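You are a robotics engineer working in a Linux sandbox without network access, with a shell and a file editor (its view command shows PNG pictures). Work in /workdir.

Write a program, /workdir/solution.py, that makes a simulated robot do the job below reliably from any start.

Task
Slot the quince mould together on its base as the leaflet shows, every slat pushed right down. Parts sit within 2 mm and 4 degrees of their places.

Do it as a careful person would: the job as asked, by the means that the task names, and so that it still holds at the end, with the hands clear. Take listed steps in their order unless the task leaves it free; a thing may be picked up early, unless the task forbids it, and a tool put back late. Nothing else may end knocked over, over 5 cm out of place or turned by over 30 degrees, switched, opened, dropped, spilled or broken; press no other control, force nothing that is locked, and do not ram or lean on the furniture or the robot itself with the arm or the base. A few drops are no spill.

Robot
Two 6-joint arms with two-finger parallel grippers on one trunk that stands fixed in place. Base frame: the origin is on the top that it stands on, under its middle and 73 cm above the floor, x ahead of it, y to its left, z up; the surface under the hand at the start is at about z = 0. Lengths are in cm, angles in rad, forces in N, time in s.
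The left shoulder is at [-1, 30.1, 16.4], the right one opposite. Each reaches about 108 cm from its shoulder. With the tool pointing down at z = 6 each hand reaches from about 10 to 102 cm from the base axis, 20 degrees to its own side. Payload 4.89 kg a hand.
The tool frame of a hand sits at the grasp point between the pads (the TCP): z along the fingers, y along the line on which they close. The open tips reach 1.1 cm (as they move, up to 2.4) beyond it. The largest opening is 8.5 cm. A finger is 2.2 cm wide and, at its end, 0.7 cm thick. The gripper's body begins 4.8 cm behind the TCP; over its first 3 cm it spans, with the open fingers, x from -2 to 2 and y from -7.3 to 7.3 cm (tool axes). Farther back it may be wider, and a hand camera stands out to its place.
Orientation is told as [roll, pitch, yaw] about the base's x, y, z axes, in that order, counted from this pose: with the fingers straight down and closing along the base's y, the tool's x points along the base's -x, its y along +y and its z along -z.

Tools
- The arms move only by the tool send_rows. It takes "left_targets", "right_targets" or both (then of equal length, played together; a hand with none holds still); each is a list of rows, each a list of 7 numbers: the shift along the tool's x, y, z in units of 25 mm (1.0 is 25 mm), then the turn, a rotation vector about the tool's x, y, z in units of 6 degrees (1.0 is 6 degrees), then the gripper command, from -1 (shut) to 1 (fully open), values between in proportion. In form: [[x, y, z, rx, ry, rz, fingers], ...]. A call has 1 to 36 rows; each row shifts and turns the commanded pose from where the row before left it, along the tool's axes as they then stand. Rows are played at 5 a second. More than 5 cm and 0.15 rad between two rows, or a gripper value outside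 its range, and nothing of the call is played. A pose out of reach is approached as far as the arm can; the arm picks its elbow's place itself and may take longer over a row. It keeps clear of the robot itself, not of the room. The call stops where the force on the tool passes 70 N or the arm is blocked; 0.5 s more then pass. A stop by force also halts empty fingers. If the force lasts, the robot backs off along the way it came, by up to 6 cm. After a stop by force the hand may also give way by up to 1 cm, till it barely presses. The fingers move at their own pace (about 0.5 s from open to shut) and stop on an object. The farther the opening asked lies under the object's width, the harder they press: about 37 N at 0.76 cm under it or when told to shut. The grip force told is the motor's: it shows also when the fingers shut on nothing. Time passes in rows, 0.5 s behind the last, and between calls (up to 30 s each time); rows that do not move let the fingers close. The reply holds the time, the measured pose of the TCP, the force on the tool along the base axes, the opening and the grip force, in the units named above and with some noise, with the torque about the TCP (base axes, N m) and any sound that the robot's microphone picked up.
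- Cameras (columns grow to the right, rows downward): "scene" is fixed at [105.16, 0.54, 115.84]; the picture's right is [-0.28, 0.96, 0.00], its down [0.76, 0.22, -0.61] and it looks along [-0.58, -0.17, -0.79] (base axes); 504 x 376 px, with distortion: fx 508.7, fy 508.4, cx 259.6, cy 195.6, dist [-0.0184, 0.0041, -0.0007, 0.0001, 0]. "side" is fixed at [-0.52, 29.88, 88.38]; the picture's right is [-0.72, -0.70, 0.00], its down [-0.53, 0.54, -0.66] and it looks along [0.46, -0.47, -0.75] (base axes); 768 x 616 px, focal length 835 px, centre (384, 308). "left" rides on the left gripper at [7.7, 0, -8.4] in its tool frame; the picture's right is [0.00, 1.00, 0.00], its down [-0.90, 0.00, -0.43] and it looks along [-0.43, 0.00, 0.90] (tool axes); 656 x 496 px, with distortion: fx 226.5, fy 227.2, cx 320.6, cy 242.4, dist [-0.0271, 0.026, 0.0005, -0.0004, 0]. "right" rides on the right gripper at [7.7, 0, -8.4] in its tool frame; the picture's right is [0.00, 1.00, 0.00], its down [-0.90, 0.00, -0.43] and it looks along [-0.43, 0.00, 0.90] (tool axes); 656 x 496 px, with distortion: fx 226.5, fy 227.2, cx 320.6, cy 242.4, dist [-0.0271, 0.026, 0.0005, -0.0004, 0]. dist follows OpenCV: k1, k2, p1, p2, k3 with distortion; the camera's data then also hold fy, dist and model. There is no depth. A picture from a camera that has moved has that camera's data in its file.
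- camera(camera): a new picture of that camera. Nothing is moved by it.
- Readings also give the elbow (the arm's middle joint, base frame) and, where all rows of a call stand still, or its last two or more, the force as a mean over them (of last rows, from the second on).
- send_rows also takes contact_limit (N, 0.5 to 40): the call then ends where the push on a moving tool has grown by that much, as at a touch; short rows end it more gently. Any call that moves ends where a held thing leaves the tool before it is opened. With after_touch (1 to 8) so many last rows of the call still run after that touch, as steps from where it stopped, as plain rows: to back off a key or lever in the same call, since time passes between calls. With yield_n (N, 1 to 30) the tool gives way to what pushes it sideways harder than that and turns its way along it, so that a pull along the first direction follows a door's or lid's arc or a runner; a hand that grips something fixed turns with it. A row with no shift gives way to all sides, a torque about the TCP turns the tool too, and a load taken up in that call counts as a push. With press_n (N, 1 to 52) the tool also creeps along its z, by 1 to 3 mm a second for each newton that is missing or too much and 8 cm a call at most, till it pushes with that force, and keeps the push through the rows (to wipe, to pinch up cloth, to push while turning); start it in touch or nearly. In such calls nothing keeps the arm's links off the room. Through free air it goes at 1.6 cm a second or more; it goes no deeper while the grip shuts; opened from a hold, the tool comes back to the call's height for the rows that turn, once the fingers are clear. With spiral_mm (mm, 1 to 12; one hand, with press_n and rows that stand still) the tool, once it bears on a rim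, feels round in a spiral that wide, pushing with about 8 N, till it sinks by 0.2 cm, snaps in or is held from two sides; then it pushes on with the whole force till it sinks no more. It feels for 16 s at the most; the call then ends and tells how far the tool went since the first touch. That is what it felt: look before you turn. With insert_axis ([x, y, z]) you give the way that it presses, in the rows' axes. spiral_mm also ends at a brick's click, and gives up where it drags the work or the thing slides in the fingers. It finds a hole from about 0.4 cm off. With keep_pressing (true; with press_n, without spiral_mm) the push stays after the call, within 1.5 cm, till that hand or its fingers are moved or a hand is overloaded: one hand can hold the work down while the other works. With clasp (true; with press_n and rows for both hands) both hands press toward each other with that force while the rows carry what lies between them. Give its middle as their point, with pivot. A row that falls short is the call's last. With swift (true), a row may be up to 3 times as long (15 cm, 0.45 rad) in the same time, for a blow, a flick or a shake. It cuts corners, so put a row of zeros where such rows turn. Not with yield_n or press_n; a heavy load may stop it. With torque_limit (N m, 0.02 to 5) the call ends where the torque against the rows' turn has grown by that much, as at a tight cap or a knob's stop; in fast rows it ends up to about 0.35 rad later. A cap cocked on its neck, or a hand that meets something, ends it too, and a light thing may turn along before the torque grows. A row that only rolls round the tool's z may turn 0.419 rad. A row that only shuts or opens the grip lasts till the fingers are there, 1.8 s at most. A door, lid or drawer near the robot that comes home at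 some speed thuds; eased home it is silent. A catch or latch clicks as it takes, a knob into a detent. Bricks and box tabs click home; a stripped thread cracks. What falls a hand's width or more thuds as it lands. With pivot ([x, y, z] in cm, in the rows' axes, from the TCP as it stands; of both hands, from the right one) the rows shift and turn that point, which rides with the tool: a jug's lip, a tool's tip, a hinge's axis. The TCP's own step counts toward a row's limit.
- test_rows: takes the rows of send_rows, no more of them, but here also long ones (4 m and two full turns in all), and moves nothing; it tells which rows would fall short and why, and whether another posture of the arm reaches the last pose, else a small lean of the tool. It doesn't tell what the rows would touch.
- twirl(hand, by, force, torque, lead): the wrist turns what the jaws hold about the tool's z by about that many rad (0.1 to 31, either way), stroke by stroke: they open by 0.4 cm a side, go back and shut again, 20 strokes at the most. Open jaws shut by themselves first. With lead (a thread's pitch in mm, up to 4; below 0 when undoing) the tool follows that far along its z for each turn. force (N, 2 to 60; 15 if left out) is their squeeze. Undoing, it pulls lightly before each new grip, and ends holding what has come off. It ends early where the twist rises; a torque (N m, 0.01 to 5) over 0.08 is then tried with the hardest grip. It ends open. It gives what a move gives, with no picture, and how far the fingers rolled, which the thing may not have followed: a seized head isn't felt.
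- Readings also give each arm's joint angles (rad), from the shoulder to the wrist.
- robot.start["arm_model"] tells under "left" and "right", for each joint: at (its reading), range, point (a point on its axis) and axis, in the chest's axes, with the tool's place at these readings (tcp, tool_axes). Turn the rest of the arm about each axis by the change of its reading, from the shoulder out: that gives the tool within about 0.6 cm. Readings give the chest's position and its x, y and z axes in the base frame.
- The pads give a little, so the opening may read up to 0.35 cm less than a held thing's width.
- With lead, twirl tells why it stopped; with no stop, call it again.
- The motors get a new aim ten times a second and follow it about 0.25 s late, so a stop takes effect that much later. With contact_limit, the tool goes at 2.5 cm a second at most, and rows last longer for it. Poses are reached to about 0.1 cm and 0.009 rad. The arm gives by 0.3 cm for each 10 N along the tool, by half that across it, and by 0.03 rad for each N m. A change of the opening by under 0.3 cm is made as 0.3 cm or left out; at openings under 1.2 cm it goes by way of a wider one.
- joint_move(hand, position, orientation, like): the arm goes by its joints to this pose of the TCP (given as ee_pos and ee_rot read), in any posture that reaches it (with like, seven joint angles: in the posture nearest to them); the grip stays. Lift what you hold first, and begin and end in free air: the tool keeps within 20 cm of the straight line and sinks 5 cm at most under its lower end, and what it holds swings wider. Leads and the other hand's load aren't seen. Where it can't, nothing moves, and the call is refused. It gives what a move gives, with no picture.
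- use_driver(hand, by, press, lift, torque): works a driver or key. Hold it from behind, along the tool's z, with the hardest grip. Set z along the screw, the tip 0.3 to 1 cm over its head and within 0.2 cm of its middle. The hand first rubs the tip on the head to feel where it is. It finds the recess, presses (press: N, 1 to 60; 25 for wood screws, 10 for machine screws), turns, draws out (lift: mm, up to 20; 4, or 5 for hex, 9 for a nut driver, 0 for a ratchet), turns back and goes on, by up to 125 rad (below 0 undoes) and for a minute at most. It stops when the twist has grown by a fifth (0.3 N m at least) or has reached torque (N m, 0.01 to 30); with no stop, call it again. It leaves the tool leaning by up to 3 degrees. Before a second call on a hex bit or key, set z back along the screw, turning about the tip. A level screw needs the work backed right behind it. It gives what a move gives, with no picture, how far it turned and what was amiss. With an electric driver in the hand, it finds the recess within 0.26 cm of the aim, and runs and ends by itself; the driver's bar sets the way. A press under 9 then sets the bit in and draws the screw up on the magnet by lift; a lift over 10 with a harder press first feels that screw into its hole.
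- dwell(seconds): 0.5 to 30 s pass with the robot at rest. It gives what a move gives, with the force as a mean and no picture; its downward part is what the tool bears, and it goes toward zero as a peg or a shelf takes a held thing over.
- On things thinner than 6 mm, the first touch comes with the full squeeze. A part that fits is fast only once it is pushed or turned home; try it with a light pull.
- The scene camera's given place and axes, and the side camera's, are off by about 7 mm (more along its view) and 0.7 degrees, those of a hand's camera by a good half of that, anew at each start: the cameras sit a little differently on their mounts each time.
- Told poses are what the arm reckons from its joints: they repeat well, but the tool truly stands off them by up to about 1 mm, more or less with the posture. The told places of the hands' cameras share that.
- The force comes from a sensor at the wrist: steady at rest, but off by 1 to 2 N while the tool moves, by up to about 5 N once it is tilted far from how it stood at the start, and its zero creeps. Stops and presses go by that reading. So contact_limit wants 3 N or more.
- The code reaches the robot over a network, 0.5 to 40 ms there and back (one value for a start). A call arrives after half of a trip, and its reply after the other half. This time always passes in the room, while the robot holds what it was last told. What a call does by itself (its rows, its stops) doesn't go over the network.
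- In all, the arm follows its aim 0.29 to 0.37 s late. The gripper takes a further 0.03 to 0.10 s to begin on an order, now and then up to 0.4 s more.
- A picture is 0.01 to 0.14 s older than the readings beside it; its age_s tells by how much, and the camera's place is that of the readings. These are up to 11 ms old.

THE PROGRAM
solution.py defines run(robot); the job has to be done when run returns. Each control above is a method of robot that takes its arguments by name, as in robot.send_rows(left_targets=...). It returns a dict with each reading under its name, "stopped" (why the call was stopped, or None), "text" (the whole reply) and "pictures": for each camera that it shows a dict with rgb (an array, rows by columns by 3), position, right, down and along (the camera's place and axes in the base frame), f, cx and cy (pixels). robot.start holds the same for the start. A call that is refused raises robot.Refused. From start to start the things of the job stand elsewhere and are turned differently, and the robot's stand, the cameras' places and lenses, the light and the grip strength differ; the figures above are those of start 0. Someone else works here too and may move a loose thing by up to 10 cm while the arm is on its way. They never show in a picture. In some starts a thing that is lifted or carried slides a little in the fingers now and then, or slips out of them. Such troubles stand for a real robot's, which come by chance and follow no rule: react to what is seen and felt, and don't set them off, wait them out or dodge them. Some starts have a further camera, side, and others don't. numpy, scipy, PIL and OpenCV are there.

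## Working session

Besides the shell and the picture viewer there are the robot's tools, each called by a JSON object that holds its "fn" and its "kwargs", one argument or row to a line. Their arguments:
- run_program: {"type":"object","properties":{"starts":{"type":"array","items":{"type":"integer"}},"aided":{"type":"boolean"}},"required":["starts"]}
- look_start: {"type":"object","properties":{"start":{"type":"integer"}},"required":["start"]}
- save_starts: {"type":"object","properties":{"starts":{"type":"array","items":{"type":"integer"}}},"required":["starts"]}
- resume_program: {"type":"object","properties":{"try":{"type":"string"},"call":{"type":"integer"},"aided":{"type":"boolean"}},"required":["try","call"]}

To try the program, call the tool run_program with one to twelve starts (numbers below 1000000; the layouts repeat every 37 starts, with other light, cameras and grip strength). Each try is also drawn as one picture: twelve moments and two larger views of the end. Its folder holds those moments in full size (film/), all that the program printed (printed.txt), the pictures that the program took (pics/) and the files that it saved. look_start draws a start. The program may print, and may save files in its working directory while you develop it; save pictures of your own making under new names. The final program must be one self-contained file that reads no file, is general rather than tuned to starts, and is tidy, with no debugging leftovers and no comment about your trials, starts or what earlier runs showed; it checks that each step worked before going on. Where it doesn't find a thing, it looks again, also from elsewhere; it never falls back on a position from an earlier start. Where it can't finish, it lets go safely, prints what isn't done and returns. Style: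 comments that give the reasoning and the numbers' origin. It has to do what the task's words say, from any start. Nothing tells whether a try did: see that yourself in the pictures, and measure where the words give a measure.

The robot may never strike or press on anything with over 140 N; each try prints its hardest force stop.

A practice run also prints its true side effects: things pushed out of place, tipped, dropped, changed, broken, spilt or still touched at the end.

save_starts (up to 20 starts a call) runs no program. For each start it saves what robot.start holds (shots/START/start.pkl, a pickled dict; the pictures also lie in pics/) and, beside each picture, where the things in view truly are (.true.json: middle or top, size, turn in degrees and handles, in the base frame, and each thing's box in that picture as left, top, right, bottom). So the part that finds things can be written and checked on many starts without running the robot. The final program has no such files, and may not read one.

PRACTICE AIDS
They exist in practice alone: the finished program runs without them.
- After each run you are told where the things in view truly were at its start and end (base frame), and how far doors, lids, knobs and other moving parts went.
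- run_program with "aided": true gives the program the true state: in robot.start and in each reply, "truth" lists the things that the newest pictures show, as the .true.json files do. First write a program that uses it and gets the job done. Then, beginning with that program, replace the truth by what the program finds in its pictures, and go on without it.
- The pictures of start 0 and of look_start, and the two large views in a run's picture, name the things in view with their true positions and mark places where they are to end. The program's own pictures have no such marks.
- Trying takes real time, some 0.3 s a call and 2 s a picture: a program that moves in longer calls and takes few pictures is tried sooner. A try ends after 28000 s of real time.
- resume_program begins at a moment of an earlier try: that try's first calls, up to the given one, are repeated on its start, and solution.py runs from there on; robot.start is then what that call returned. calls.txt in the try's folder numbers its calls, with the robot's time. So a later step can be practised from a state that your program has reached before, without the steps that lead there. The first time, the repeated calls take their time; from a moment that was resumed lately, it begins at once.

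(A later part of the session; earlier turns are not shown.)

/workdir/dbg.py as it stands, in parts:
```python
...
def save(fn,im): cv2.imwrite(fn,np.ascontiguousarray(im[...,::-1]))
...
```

View /workdir/tmp/m88.png

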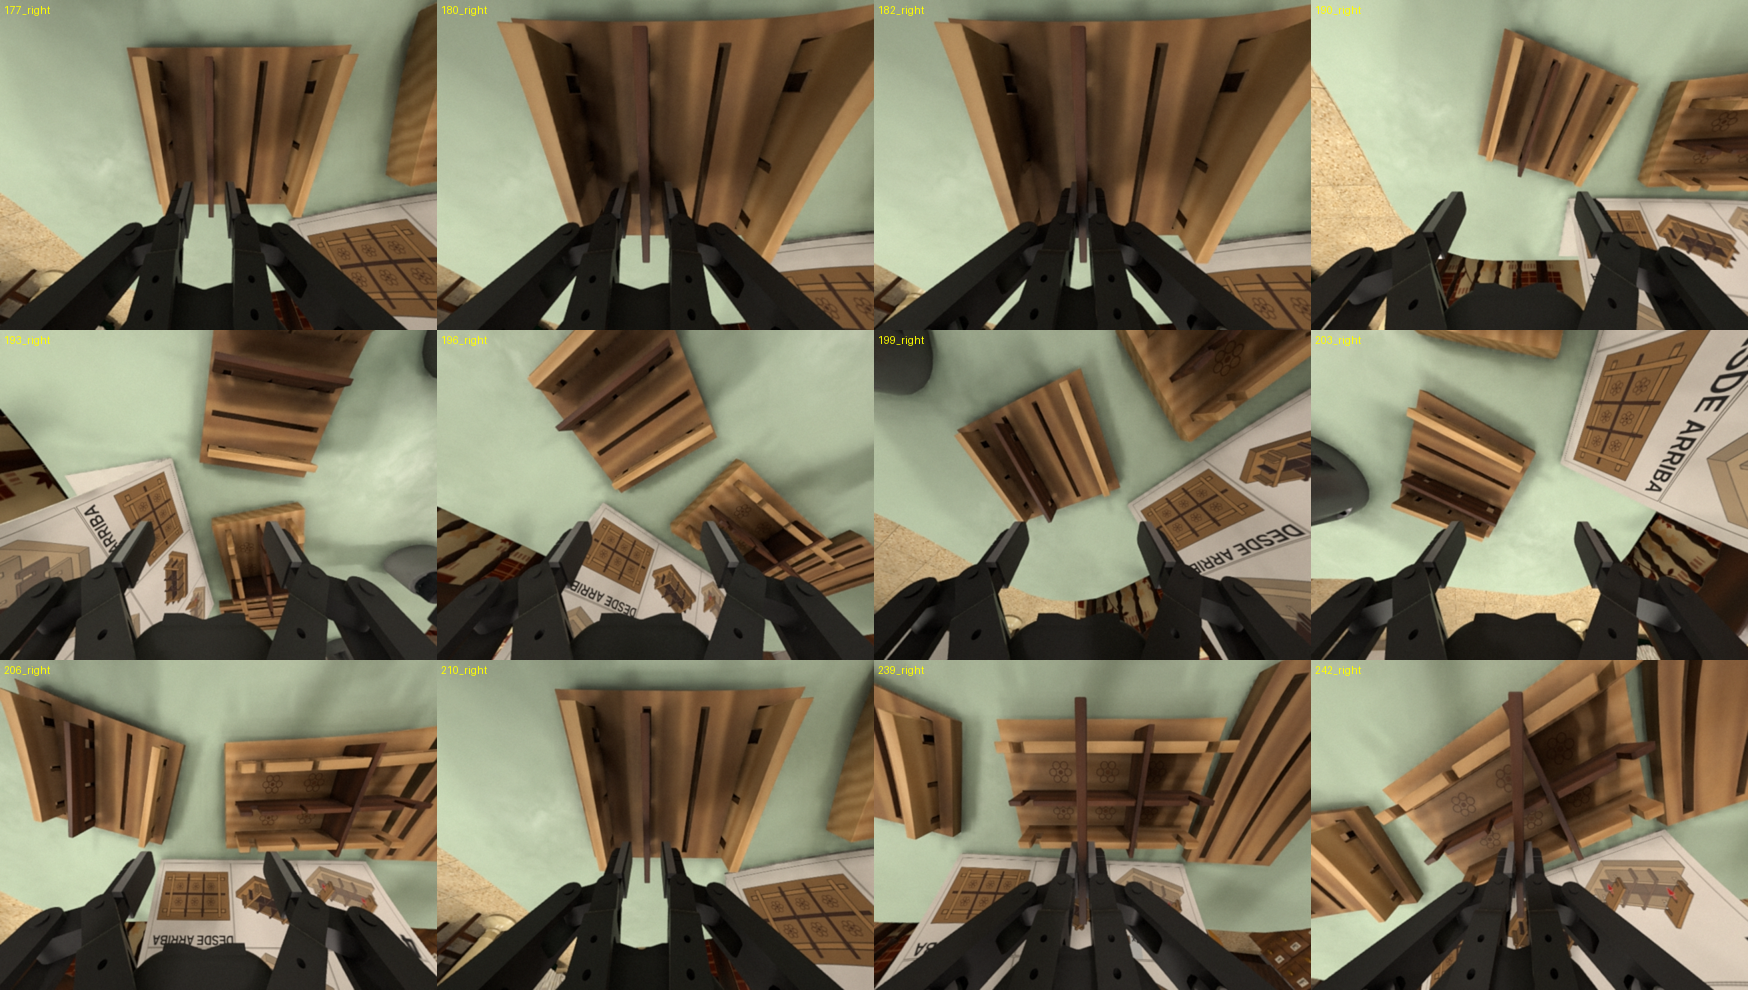

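```bash
cd /workdir && python3 - <<'E'
from PIL import Image, ImageDraw
names=['218_left','221_left','224_left','228_left','231_left','234_left','244_right','246_right','253_left','256_left','259_left','262_left','266_left','269_left','273_right','277_right']
W,H=400,302
im=Image.new('RGB',(W*4,H*4))
for i,n in enumerate(names):
    p=Image.open(f'runs/042_start88/pics/{n}.png').resize((W,H))
    ImageDraw.Draw(p).text((4,4),n,fill=(255,255,0))
    im.paste(p,((i%4)*W,(i//4)*H))
im.save('tmp/m88b.png')
E
grep -c camera runs/042_start88/calls.txt; ls runs/042_start88/pics | grep -c png; wc -l runs/042_start88/calls.txt; ls -la --time-style=full-iso runs/042_start88/pics | sed -n 100,130p
```

```text
93
97
312 runs/042_start88/calls.txt
-rw-r--r-- 1 agent agent    274 1970-01-01 00:00:00.000000000 +0000 177_right.json
-rw-r--r-- 1 agent agent 416222 1970-01-01 00:00:00.000000000 +0000 177_right.png
-rw-r--r-- 1 agent agent    276 1970-01-01 00:00:00.000000000 +0000 180_right.json
-rw-r--r-- 1 agent agent 407824 1970-01-01 00:00:00.000000000 +0000 180_right.png
-rw-r--r-- 1 agent agent    274 1970-01-01 00:00:00.000000000 +0000 182_right.json
-rw-r--r-- 1 agent agent 410159 1970-01-01 00:00:00.000000000 +0000 182_right.png
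-rw-r--r-- 1 agent agent    271 1970-01-01 00:00:00.000000000 +0000 190_right.json
-rw-r--r-- 1 agent agent 439343 1970-01-01 00:00:00.000000000 +0000 190_right.png
-rw-r--r-- 1 agent agent    272 1970-01-01 00:00:00.000000000 +0000 193_right.json
-rw-r--r-- 1 agent agent 431789 1970-01-01 00:00:00.000000000 +0000 193_right.png
-rw-r--r-- 1 agent agent    274 1970-01-01 00:00:00.000000000 +0000 196_right.json
-rw-r--r-- 1 agent agent 439184 1970-01-01 00:00:00.000000000 +0000 196_right.png
-rw-r--r-- 1 agent agent    275 1970-01-01 00:00:00.000000000 +0000 199_right.json
-rw-r--r-- 1 agent agent 447808 1970-01-01 00:00:00.000000000 +0000 199_right.png
-rw-r--r-- 1 agent agent    276 1970-01-01 00:00:00.000000000 +0000 203_right.json
-rw-r--r-- 1 agent agent 460087 1970-01-01 00:00:00.000000000 +0000 203_right.png
-rw-r--r-- 1 agent agent    270 1970-01-01 00:00:00.000000000 +0000 206_right.json
-rw-r--r-- 1 agent agent 434350 1970-01-01 00:00:00.000000000 +0000 206_right.png
-rw-r--r-- 1 agent agent    271 1970-01-01 00:00:00.000000000 +0000 210_right.json
-rw-r--r-- 1 agent agent 420878 1970-01-01 00:00:00.000000000 +0000 210_right.png
-rw-r--r-- 1 agent agent    269 1970-01-01 00:00:00.000000000 +0000 218_left.json
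-rw-r--r-- 1 agent agent 467990 1970-01-01 00:00:00.000000000 +0000 218_left.png
-rw-r--r-- 1 agent agent    274 1970-01-01 00:00:00.000000000 +0000 221_left.json
-rw-r--r-- 1 agent agent 470841 1970-01-01 00:00:00.000000000 +0000 221_left.png
-rw-r--r-- 1 agent agent    274 1970-01-01 00:00:00.000000000 +0000 224_left.json
-rw-r--r-- 1 agent agent 483839 1970-01-01 00:00:00.000000000 +0000 224_left.png
-rw-r--r-- 1 agent agent    274 1970-01-01 00:00:00.000000000 +0000 228_left.json
-rw-r--r-- 1 agent agent 487317 1970-01-01 00:00:00.000000000 +0000 228_left.png
-rw-r--r-- 1 agent agent    275 1970-01-01 00:00:00.000000000 +0000 231_left.json
-rw-r--r-- 1 agent agent 485257 1970-01-01 00:00:00.000000000 +0000 231_left.png
-rw-r--r-- 1 agent agent    268 1970-01-01 00:00:00.000000000 +0000 234_left.json
```

View /workdir/tmp/m88b.png

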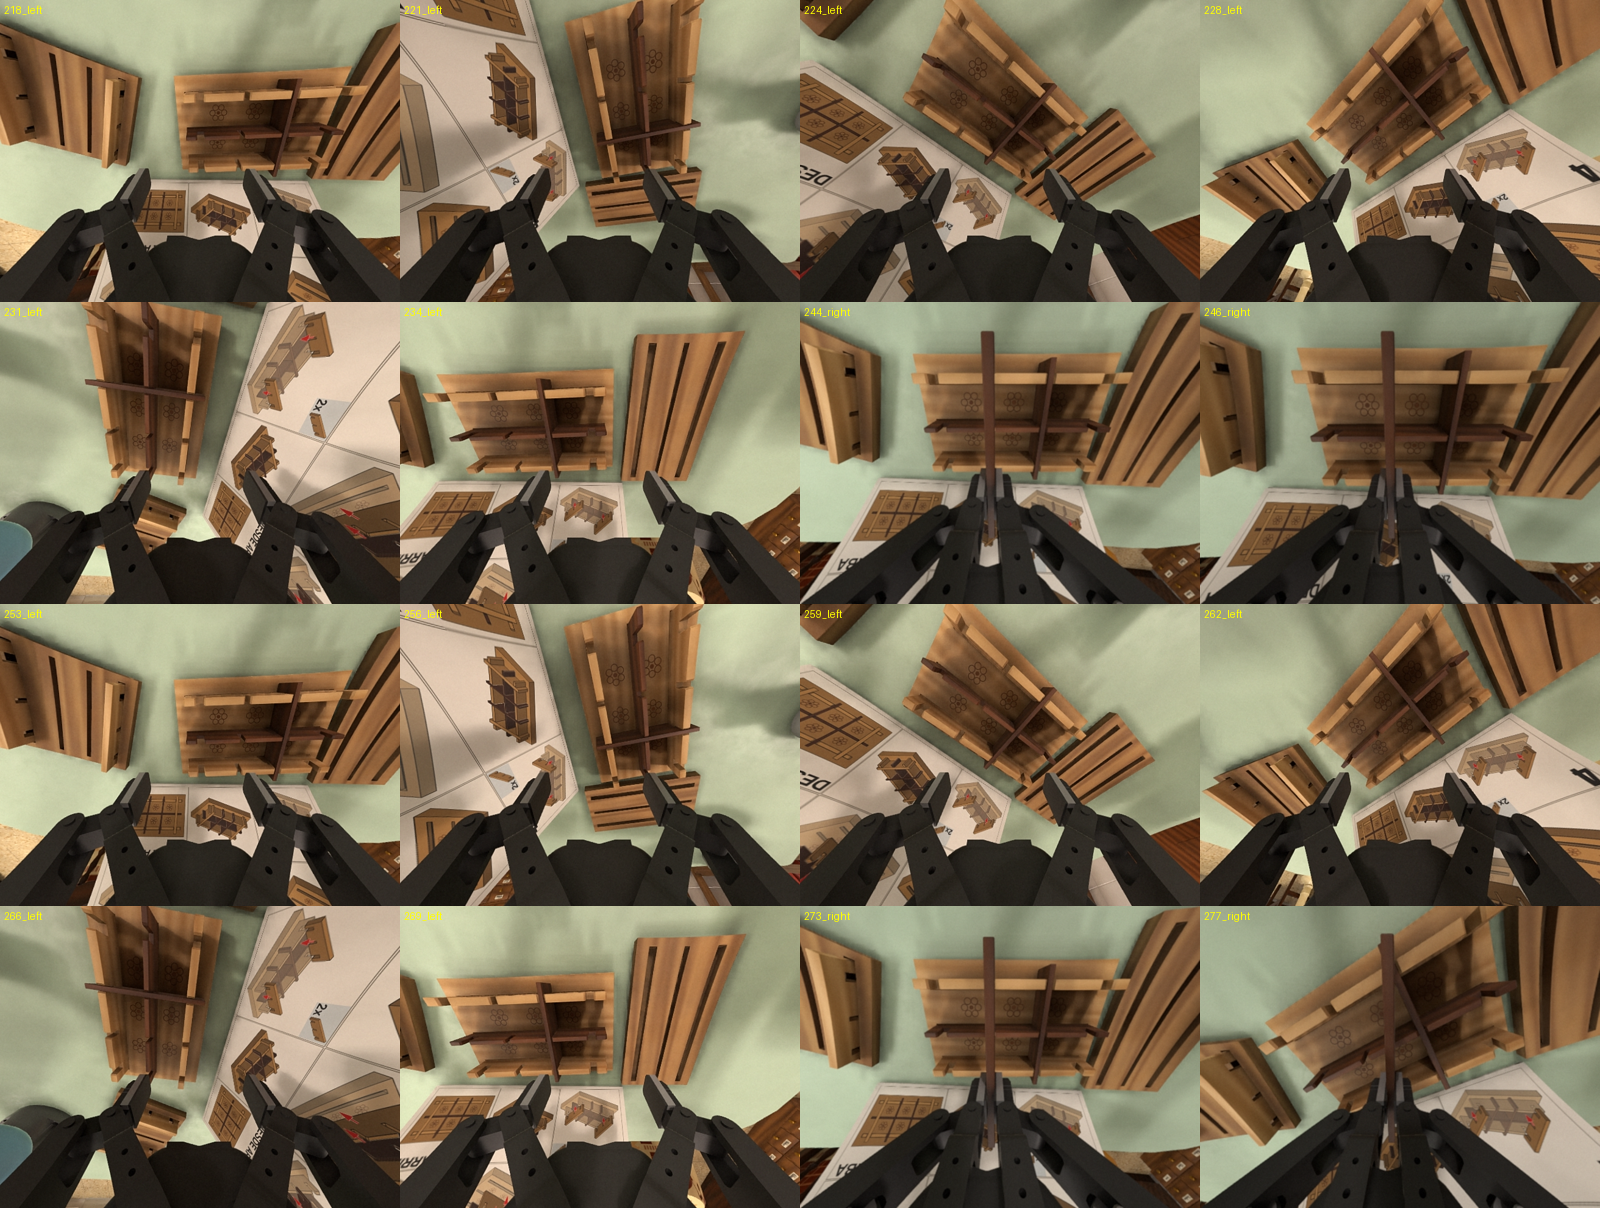

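```bash
cd /workdir && grep -n "^def \|^class \|^    def " solution.py
```

```text
70:class Trouble(Exception):
74:class Setback(Exception):
79:def pose(shift=(0, 0, 0), turn=(0, 0, 0)):
87:def twist(T):
92:def at(x=0.0, y=0.0, z=0.0, yaw=0.0):
96:def rolled(angle):
100:def pitched(angle):
104:def apply(T, points):
108:def apply_all(poses, points, shift=True):
113:def yaw_of(T):
117:def wrap(angle, period=2 * np.pi):
121:def levelled(T, z):
126:def facing(T, yaw=0.0):
131:def aslant(T, angle):
137:def box(x, y, z):
143:def carried(T, boxes):
147:def tip_reach(opening):
152:def gripper(opening):
162:def whole_hand(opening):
167:def cramped(hand):
173:def clearance(poses, boxes, obstacles):
188:def free_path(eye, rays, boxes, margin):
205:def edge(a, b, out, kind, step=0.3, trim=0.2):
214:def rectangle(y, hx, hy, kind, inward=False):
224:def flowers():
226:    def ray(angles):
235:def moved(edges, T):
240:class Part:
243:    def __init__(self, name, is_rail, thickness, holder, slot, place):
275:    def lose(self, near):
279:    def within(self, T, seat, tolerance):
285:    def flat(self, T, ground=0.0):
291:    def box(self, T):
294:    def outline(self):
308:    def top_edges(self, eye):
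328:class Board:
331:    def __init__(self, name, half, top):
335:    def box(self):
341:def direction(d):
346:class View:
349:    def __init__(self, picture, eye_error, opening):
365:    def project(self, points):
377:    def rays(self, uv):
385:    def frames(self, points):
390:    def sees(self, points, boxes=(), margin=0.1):
396:    def sample(self, uv, image):
400:    def find_edges(self, edges, reach):
430:    def edge_maps(self, blur):
450:    def cells(self, points, along):
458:    def support(self, edges, blur):
463:    def redness(self):
472:    def plan(self, z):
480:    def wood_blocks(self, half, z, count=5):
509:def fit(views, model, start, spread, reaches=(6, 3, 1.5, 1.5)):
520:    def placed(x):
523:    def miss(x):
547:class Scene:
550:    def __init__(self):
567:    def standing_on(self, board):
573:    def grooves(self, board):
582:    def todo(self):
585:    def rails_locked(self):
589:    def shift_rail(self, rail, x):
595:    def poses(self, without=None):
602:    def boxes(self, without=None):
607:    def edges(self, view, without=None):
619:    def spot_leaflet(self, views):
636:    def board_model(self, board):
653:    def spot(self, views, board, search=0.0):
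682:    def stands_at(self, views, part, T):
695:    def review(self, views):
706:class InHand:
709:    def __init__(self, view, part):
715:    def in_sight(self, T, edges):
722:    def model(self, view, T):
725:    def score(self, T, blur):
740:    def near(self, T):
745:    def along(self, T):
758:class Search:
765:    def __init__(self, scene, views, part):
773:    def weigh(view, known_edges):
786:    def sight(self, view):
794:    def evidence(self, points, along, blur):
806:    def segments(view, worth):
816:    def lines(self, count):
840:    def scores(self, poses, blur, chosen=slice(None)):
855:    def on_line(self, line):
881:    def model(self, view, T):
886:    def best(self, guesses):
913:def holds(part):
944:def free_holds(part, T, obstacles):
971:def slide_starts(body, heading, obstacles):
997:def slides(part, T, obstacles):
1022:def meetings(part, giver_sign):
1046:class Arm:
1049:    def __init__(self, robot, side):
1066:    def parked(self):
1069:    def read(self, name):
1072:    def measured(self):
1078:    def rows(self, goals, step, turn):
1089:    def targets(self, rows):
1092:    def reaches(self, goals):
1100:    def move(self, *goals, opening=None, step=4.0, rest=0, **limits):
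1118:    def check_hold(self):
1125:    def go(self, *goals, **how):
1130:    def route(self, goal, z):
1141:    def travel(self, goal, z=CARRY_Z, **how):
1145:    def park(self):
1149:    def set_fingers(self, opening):
1154:    def force(self):
1159:    def look(self, free=True):
1176:class Job:
1179:    def __init__(self, robot):
1189:    def other(self, arm):
1192:    def free_arms(self, y):
1196:    def obstacles(self, without=None):
1200:    def look(self, arm):
1211:    def survey(self, arm, board):
1228:    def calibrate(self, arm):
1260:    def choose_hold(self, part):
1271:    def take(self, part):
1306:    def close_on(self, arm, part, hold):
1319:    def feel_grasp(self, arm, part, seat):
1340:    def missed(part, how):
1345:    def line_up(self, arm, part, offset, point, tolerance):
1392:    def height_over_seat(arm, part):
1395:    def set_rail(self, arm, part):
1430:    def set_slat(self, arm, part):
1442:    def let_go(arm, part):
1448:    def push_home(self, arm, part):
1464:    def seated(self, views, part, tolerance=SEATED):
1470:    def set_in(self, arm, part):
1482:    def views_round(self, centre):
1499:    def find(self, part):
1531:    def by_cost(self, options, cost):
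1535:    def pick_up(self, part, T):
1561:    def make_room(self, part, T):
1578:    def slide(arm, way):
1600:    def retrieve(self, part):
1628:    def hand_over(self, giver, part):
1656:    def straighten(self, arm, rail):
1667:    def inspect(self):
1680:    def resting_place(self, arm, part):
1696:    def put_down(self, arm):
1713:    def step(self):
1748:    def back_out(self):
1759:    def run(self):
1776:def run(robot):
```

```bash
cd /workdir && sed -n 1,69p solution.py && sed -n 1046,1345p solution.py
```

```text
"""Slot the quince mould together: three rails into the base's grooves, then four slats into their notches.

All seeing is done with the hands' cameras, by laying edge models of the boards and parts on the pictures.
A groove leaves only 0.6 mm either way, so each camera is first calibrated on the base. A part is taken from
its holder, lined up in pictures that show both it and the base, and set in by touch. A part that slides in the
fingers is measured anew. One that falls is searched for, picked up and, if need be, turned upright between the
two hands. At the end the whole mould is looked over.

Lengths are in cm, angles in rad, forces in N. A pose is a 4 x 4 matrix. A hand's frame is the tool's frame
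turned half round its y, so that a hand that points straight down has the same axes as the robot's base.
"""
from collections import namedtuple
from contextlib import suppress
from itertools import permutations, product

import cv2
import numpy as np
from numpy.linalg import inv, norm
from scipy.ndimage import gaussian_filter1d
from scipy.optimize import least_squares
from scipy.spatial.transform import Rotation

# The mould's sizes, as measured in close pictures. The places are those in the leaflet's view from above.
BASE_TOP = 2.6
GROOVE_DEPTH = 0.7
PLAY = 0.06  # between a rail and its groove, all round
MOULD_HEIGHT = 4.5  # from the base's top to the top of rails and slats
THICK, THIN = 1.0, 0.6
NOTCH_DEPTH = 2.3
NOTCH_PLAY = 0.045  # on each side
BEVEL = 0.2  # at a notch's mouth
RAIL_PLACES = ((-5.6, THICK), (0.0, THIN), (5.6, THICK))  # across the base, with the thickness that goes there
SLAT_PLACES = ((-9.3, THICK), (-3.1, THIN), (3.1, THIN), (9.3, THICK))  # along the base
HOLDER_TOP = 1.8
HOLDER_FLOOR = 0.8  # of its slots
HOLDER_PITCH = 4.8  # from slot to slot

# The robot's figures, from its description.
FLIP = np.diag([-1.0, 1.0, -1.0])  # from a hand's axes to the tool's
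MOUNT = np.array([[0, 0.9023, 0.4311, -7.7],  # the told pose of a hand's camera in the hand's frame
                  [1, 0, 0, 0],
                  [0, 0.4311, -0.9023, 8.4],
                  [0, 0, 0, 1]])
MAX_OPENING = 8.5
TIP = 2.4  # how far the shut fingertips reach beyond the TCP
FINGER = 1.15  # half a finger's width, with half a millimetre to spare
SCATTER = np.repeat([0.08, 0.006], 3)  # the part of a miss of the arm's aim that may be mere chance

# Heights of the TCP.
CARRY_Z = 14.5  # a carried rail hangs 4.5 below it, and so clears the mould's top at 7.1 by 3
SEARCH_Z = 17.0  # clears parts that lie on others, and a pixel is still only 1 mm
SURVEY_Z = 30.0  # the fingers clear the leaflet, which is 27 high, and a board is seen with all round it
MEETING = (28.0, 0.0, 25.0)  # for a part that changes hands: between the arms, well short of the leaflet

# How far the top of a part may be off its seat: along, across and up.
SEATED = (0.25, 0.22, 0.35)  # the task's 2 mm, and what the pictures may add to that in each direction
LEANING = (0.25, 1.25, 0.35)  # the play lets a rail lean by 0.18 rad in its groove, or 0.95 at its top
PROUD = (0.25, 0.25, 1.5)  # a slat that has entered the notches but is not down

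# Where a rail is aimed across its groove after 0, 1, 2 ... misses. The steps are less than the play.
DITHER = (0, 0, 0.05, -0.05, 0.1, -0.1)

# Pictures.
WOOD = 0.2  # a redness between that of paper and that of wood, see View.redness
SHARP, WIDE = 0.8, 1.5  # how many pixels an edge may be off, for a fitted pose and for a rough one
PLAIN = 0.3  # what the grain of plain wood scores in an edge map, where a sharp edge scores 1
CELL = 0.33  # the grid of a picture that is redrawn as a plan: two pixels from SURVEY_Z


class Arm:
    """One arm. Rows add to the commanded pose, so that pose is tracked here as aim."""

    def __init__(self, robot, side):
        self.robot, self.side = robot, side
        self.sign = 1 if side == "left" else -1
        self.reply = robot.start
        self.opening = MAX_OPENING
        self.bias = np.zeros(3)  # from the TCP as the readings tell it to the TCP as the pictures tell it
        self.eye_error = None
        self.aim = self.measured()
        self.held = None
        x, y = robot.start["arm_model"][side]["point"][0][:2]
        self.foot = box((x - 8, x + 8), (y - 8, y + 8), (0, 24))  # up to the shoulder
        # Stretched out sideways, the upper arm stands upright and out of the other hand's way.
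        # The way there leads round the leaflet, through the gate.
        self.rest = at(52, 52 * self.sign, SURVEY_Z)
        self.gate = at(32, 46 * self.sign, SURVEY_Z)

    @property
    def parked(self):
        return norm(self.aim[:3, 3] - self.rest[:3, 3]) < 2

    def read(self, name):
        return np.array(self.reply[f"{self.side}_{name}"], float)

    def measured(self):
        T = np.eye(4)
        T[:3, :3] = Rotation.from_euler("xyz", self.read("ee_rot")).as_matrix()
        T[:3, 3] = self.read("ee_pos") + self.bias
        return T

    def rows(self, goals, step, turn):
        """Rows of at most that step and turn through the goals, in the robot's units of 2.5 cm and 6 degrees."""
        rows = []
        for start, goal in zip([self.aim, *goals], goals):
            shift, spin = goal[:3, 3] - start[:3, 3], twist(inv(start) @ goal)[3:]
            n = max(1, int(np.ceil(max(norm(shift) / step, norm(spin) / turn))))
            for k in range(n):
                R = start[:3, :3] @ Rotation.from_rotvec(spin * k / n).as_matrix()
                rows.append([*FLIP @ R.T @ shift / n / 2.5, *FLIP @ spin / n / np.radians(6)])
        return rows

    def targets(self, rows):
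        return {f"{self.side}_targets": [[*map(float, row), 2 * self.opening / MAX_OPENING - 1] for row in rows]}

    def reaches(self, goals):
        """Whether the arm can go through the goals. Nothing moves."""
        try:
            text = self.robot.test_rows(**self.targets(self.rows(goals, 10, 0.4)))["text"]
        except self.robot.Refused:
            return False
        return "short" not in text

    def move(self, *goals, opening=None, step=4.0, rest=0, **limits):
        """Go through the goals in straight lines, then stand for rest rows. False if it didn't get there.

        A row may be 5 cm and 0.15 rad at the most, and a call may have 36 of them.
        """
        if opening is not None:
            self.opening = min(opening, MAX_OPENING)
        rows = self.rows(goals, step, 0.13) + [np.zeros(6)] * rest
        self.aim = goals[-1].copy() if goals else self.aim
        for k in range(0, len(rows), 36):
            self.reply = self.robot.send_rows(**self.targets(rows[k:k + 36]), **limits)
            if self.reply["stopped"] or "out of reach" in self.reply["text"]:
                self.aim = self.measured()
                self.check_hold()
                return False
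        self.check_hold()
        return True

    def check_hold(self):
        """Shut fingers read zero; on the thinnest part they read 0.6, less up to 0.35 that the pads give."""
        if self.held is not None and self.read("grip_width") < 0.25:
            part, self.held = self.held, None
            part.lose(self.aim)
            raise Setback(f"the {part.name} slipped out of the fingers")

    def go(self, *goals, **how):
        """A move that is not meant to touch anything."""
        if not self.move(*goals, **how):
            raise Setback(f"the {self.side} arm was held up")

    def route(self, goal, z):
        """Up to height z, across, and down to the goal. The wrist can't turn through the far side."""
        def over(T):
            return at(z=max(0.0, z - T[2, 3])) @ T

        start = self.gate if self.parked else over(self.aim)
        stops = [start, over(goal), goal]
        if abs(yaw_of(goal) - yaw_of(start)) > 3:
            stops.insert(1, at(*(start[:3, 3] + stops[1][:3, 3]) / 2, (yaw_of(goal) + yaw_of(start)) / 2))
        return [T for T, before in zip(stops, [self.aim, *stops]) if T is goal or not np.allclose(T, before)]

    def travel(self, goal, z=CARRY_Z, **how):
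        """Go by that route. A last row at rest lets the arm settle for a picture."""
        self.go(*self.route(goal, z), rest=1, **how)

    def park(self):
        if not self.parked:
            self.go(*self.route(self.gate, CARRY_Z + 6), self.rest)

    def set_fingers(self, opening):
        """The opening that the fingers come to. They take about three rows."""
        self.move(opening=opening, rest=3)
        return float(self.read("grip_width"))

    def force(self):
        """The force on the hand as a mean at rest, where it is good to 0.5 N."""
        self.move(rest=3)
        return self.read("wrist_force")

    def look(self, free=True):
        """A picture from the hand's camera; free tells that the hand presses on nothing.

        The picture's told pose is finer than the tool's. So it also trims the aim, which drifts over long
        moves: wholly where it is off by more than the arm's scatter, and by a quarter within that.
        """
        reply = self.robot.camera(camera=self.side)
        view = View(reply["pictures"][self.side], self.eye_error, float(self.read("grip_width")))
        self.bias += 0.5 * (view.hand[:3, 3] - self.measured()[:3, 3])
        if free:
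            error = twist(inv(self.aim) @ view.hand)
            error -= 0.75 * np.clip(error, -SCATTER, SCATTER)
            self.aim = self.aim @ pose(error[:3], error[3:])
        return view


# ------------------------------------------------------------------ the job
class Job:
    """The steps of the job. Only one arm is over the boards at a time, but for when a part changes hands."""

    def __init__(self, robot):
        self.left, self.right = self.arms = Arm(robot, "left"), Arm(robot, "right")
        self.scene = Scene()
        self.base = self.scene.base
        # Between the arms' feet stands a mast, with a plate that juts out to x = 8.
        self.stands = [self.left.foot, self.right.foot, box((-13, 8), (-6, 6), (0, 90))]
        self.inspected = True  # nothing has happened to the mould since it was last looked over
        self.setbacks = 0
        self.chance = np.random.default_rng(0)

    def other(self, arm):
        return self.right if arm is self.left else self.left

    def free_arms(self, y):
        """The arms that hold nothing, the one on this side first. The base lies near y = -10."""
        return [arm for arm in self.arms[::1 if y > -10 else -1] if arm.held is None]

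    def obstacles(self, without=None):
        table = box((-50, 150), (-100, 100), (-10, 0))
        return self.scene.boxes(without) + self.stands + [table]

    def look(self, arm):
        """A picture, with a check on the held part. Light changes its score by up to 30 %; a slide halves it."""
        view = arm.look()
        part = arm.held
        if part is not None:
            score, part.grasp = InHand(view, part).near(view.hand @ part.grasp)
            part.sure &= score > 0.7 * part.score
            view.boxes.append(part.box(view.hand @ part.grasp))
        return view

    # -------------------------------------------------------------- finding the boards
    def survey(self, arm, board):
        """Look for the board from high up, from several places.

        The search begins where the board was last seen, or else before the robot for the base and on the
        arm's own side for a holder. The hand stays between the arms' feet and the leaflet.
        """
        x, y = (30, 0) if board is self.base else (30, 22 * arm.sign)
        if board.pose is not None:
            x, y = board.pose[:2, 3]
        for dx, dy, yaw in ((0, 0, 0), (-5, 10, 0.5), (-5, -10, -0.5), (4, 20, 0), (4, -20, 0), (-9, 0, 0)):
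            goal = at(np.clip(x, 28, 34) + dx, y + dy * arm.sign, SURVEY_Z, yaw * arm.sign)
            if arm.reaches(arm.route(goal, SURVEY_Z)):
                arm.travel(goal, SURVEY_Z)
                if self.scene.spot([self.look(arm)], board, search=np.inf) is not None:
                    return
        raise Setback(f"the {board.name} was not found")

    def calibrate(self, arm):
        """Find how the hand's camera truly sits, from four views of the base that have to agree.

        The camera's error turns with the hand and the base does not, so the views are turned widely.
        """
        self.other(arm).park()
        self.survey(arm, self.base)
        seen = []
        for yaw, dy in ((-1.3, 0), (0, 5), (0, -5), (1.3, 0)):
            arm.travel(at(*self.base.pose[:2, 3], CARRY_Z, yaw) @ at(3, dy))
            view = arm.look()
            T = self.scene.spot([view], self.base, search=np.inf)
            if T is None:
                raise Setback("the base was lost from sight")
            T = fit([view], self.scene.board_model(self.base), T, [1, 1, 1, 0.1, 0.1, 0.1], (1.5, 1.5)).pose
            seen.append((view, inv(view.camera) @ T))

        def miss(x):
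            # x is the camera's error (six numbers), then the base's shift and turn. Each term is taken over what
            # it may be off: 0.2 mm and 1.5 mrad for a view, 4 mm and 10 mrad for the mount, 0.2 mm for the height.
            to_base, error = inv(self.base.pose @ at(*x[6:])), pose(x[:3], x[3:6])
            each = [twist(to_base @ view.told @ error @ T) / np.repeat([0.02, 0.0015], 3) for view, T in seen]
            return np.r_[np.concatenate(each), x[:3] / 0.4, x[3:6] / 0.01, x[8] / 0.02]

        found = least_squares(miss, np.zeros(10), x_scale="jac")
        if np.abs(found.fun).max() > 5:
            raise Setback("the views of the base disagree")
        arm.eye_error = pose(found.x[:3], found.x[3:6])
        self.base.pose = levelled(self.base.pose @ at(*found.x[6:]), BASE_TOP)
        self.scene.spot_leaflet([view for view, _ in seen])

    # -------------------------------------------------------------- taking a part from its holder
    def choose_hold(self, part):
        """An arm and a grasp that reach the part. Close to an arm's foot, the hand has to lean outward."""
        T = facing(part.holder.pose @ part.slot)
        for arm in self.free_arms(part.holder.pose[1, 3]):
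            self.other(arm).park()
            for lean in (0, 0.15, 0.3):
                grasp = pitched(-lean) @ part.hold
                if arm.reaches(arm.route(T @ inv(grasp), CARRY_Z)):
                    return arm, grasp
        raise Setback(f"no arm reaches the {part.name}")

    def take(self, part):
        """Take a part from its slot, with a look just before going down and another before closing."""
        holder = part.holder
        arm, grasp = self.choose_hold(part)

        def slot():
            return facing(holder.pose @ part.slot)

        # From 5 up the tips are clear of all parts. Opened by 2, the fingers go between the neighbours.
        above = at(z=5) @ slot() @ inv(grasp)
        arm.travel(above, opening=part.thickness + 2)
        if self.scene.spot([arm.look()], holder) is None:
            self.survey(arm, holder)
            raise Setback(f"the {holder.name} has moved")
        goal = slot() @ inv(grasp)
        if norm(goal[:2, 3] - above[:2, 3]) > 1:
            raise Setback(f"the {holder.name} has moved")
        arm.go(at(z=3.5) @ goal)
        arm.go(goal, step=0.25, contact_limit=6)

        view = arm.look()
        self.scene.spot([view], holder)
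        found = self.scene.stands_at([view], part, slot())
        if found.share < 0.3:
            part.lose(slot())
            raise Setback(f"the {part.name} is not in its slot")
        # Closing stands the part upright in the middle of the fingers.
        grasp = inv(view.hand) @ slot()
        grasp[1, 3] = 0
        self.close_on(arm, part, Hold(grasp, part.thickness, 0, True, 0))
        view = arm.look(free=False)
        part.score, part.grasp = InHand(view, part).near(view.hand @ grasp)
        part.sure = True
        arm.go(at(z=1.6) @ arm.aim, step=0.4)  # slowly out of the slot, which is 1.0 deep

    def close_on(self, arm, part, hold):
        """The pads give a little, so the opening may read up to 0.35 less than the width between them."""
        before = arm.opening
        if not -0.35 < arm.set_fingers(0) - hold.width < 0.25:
            arm.set_fingers(before)
            if part.where != "hand":
                part.lose(arm.aim)
            raise Setback(f"the fingers missed the {part.name}")
        arm.held, part.where = part, "hand"
        part.grasp, part.width, part.ready = hold.grasp, hold.width, hold.ready
        part.sure, part.misses = False, 0

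    # -------------------------------------------------------------- setting a part in
    def feel_grasp(self, arm, part, seat):
        """Find out how a part that may have slid sits in the fingers.

        The hand's camera sees it edge on, and tells its depth and slope badly. So it is pressed on something
        flat, where 2 N turn it level: a rail on the base between its groove and the flowers, a slat aslant
        across the rails, where it meets no notch. The picture then has to tell only its place along its length.
        """
        if part.is_rail:
            flat = seat @ at(0, 1.3, GROOVE_DEPTH)
        else:
            flat = aslant(at(*self.base.pose[:2, 3], seat[2, 3] + part.height, yaw_of(seat)), 0.5)
        goal = flat @ inv(part.grasp)
        arm.travel(at(z=4) @ goal)
        if arm.move(at(z=-1.5) @ goal, step=0.3, contact_limit=9):
            raise Setback(f"the {part.name} met nothing below it")
        view = arm.look(free=False)
        level = levelled(view.hand @ part.grasp, flat[2, 3])
        part.score, part.grasp = InHand(view, part).along(level)
        part.sure = True

    @staticmethod
    def missed(part, how):
        """The setback of a part that did not go in. Its grasp is felt anew before the next try."""
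        part.sure, part.misses = False, part.misses + 1
        return Setback(f"the {part.name} {how}")

    def line_up(self, arm, part, offset, point, tolerance):
```

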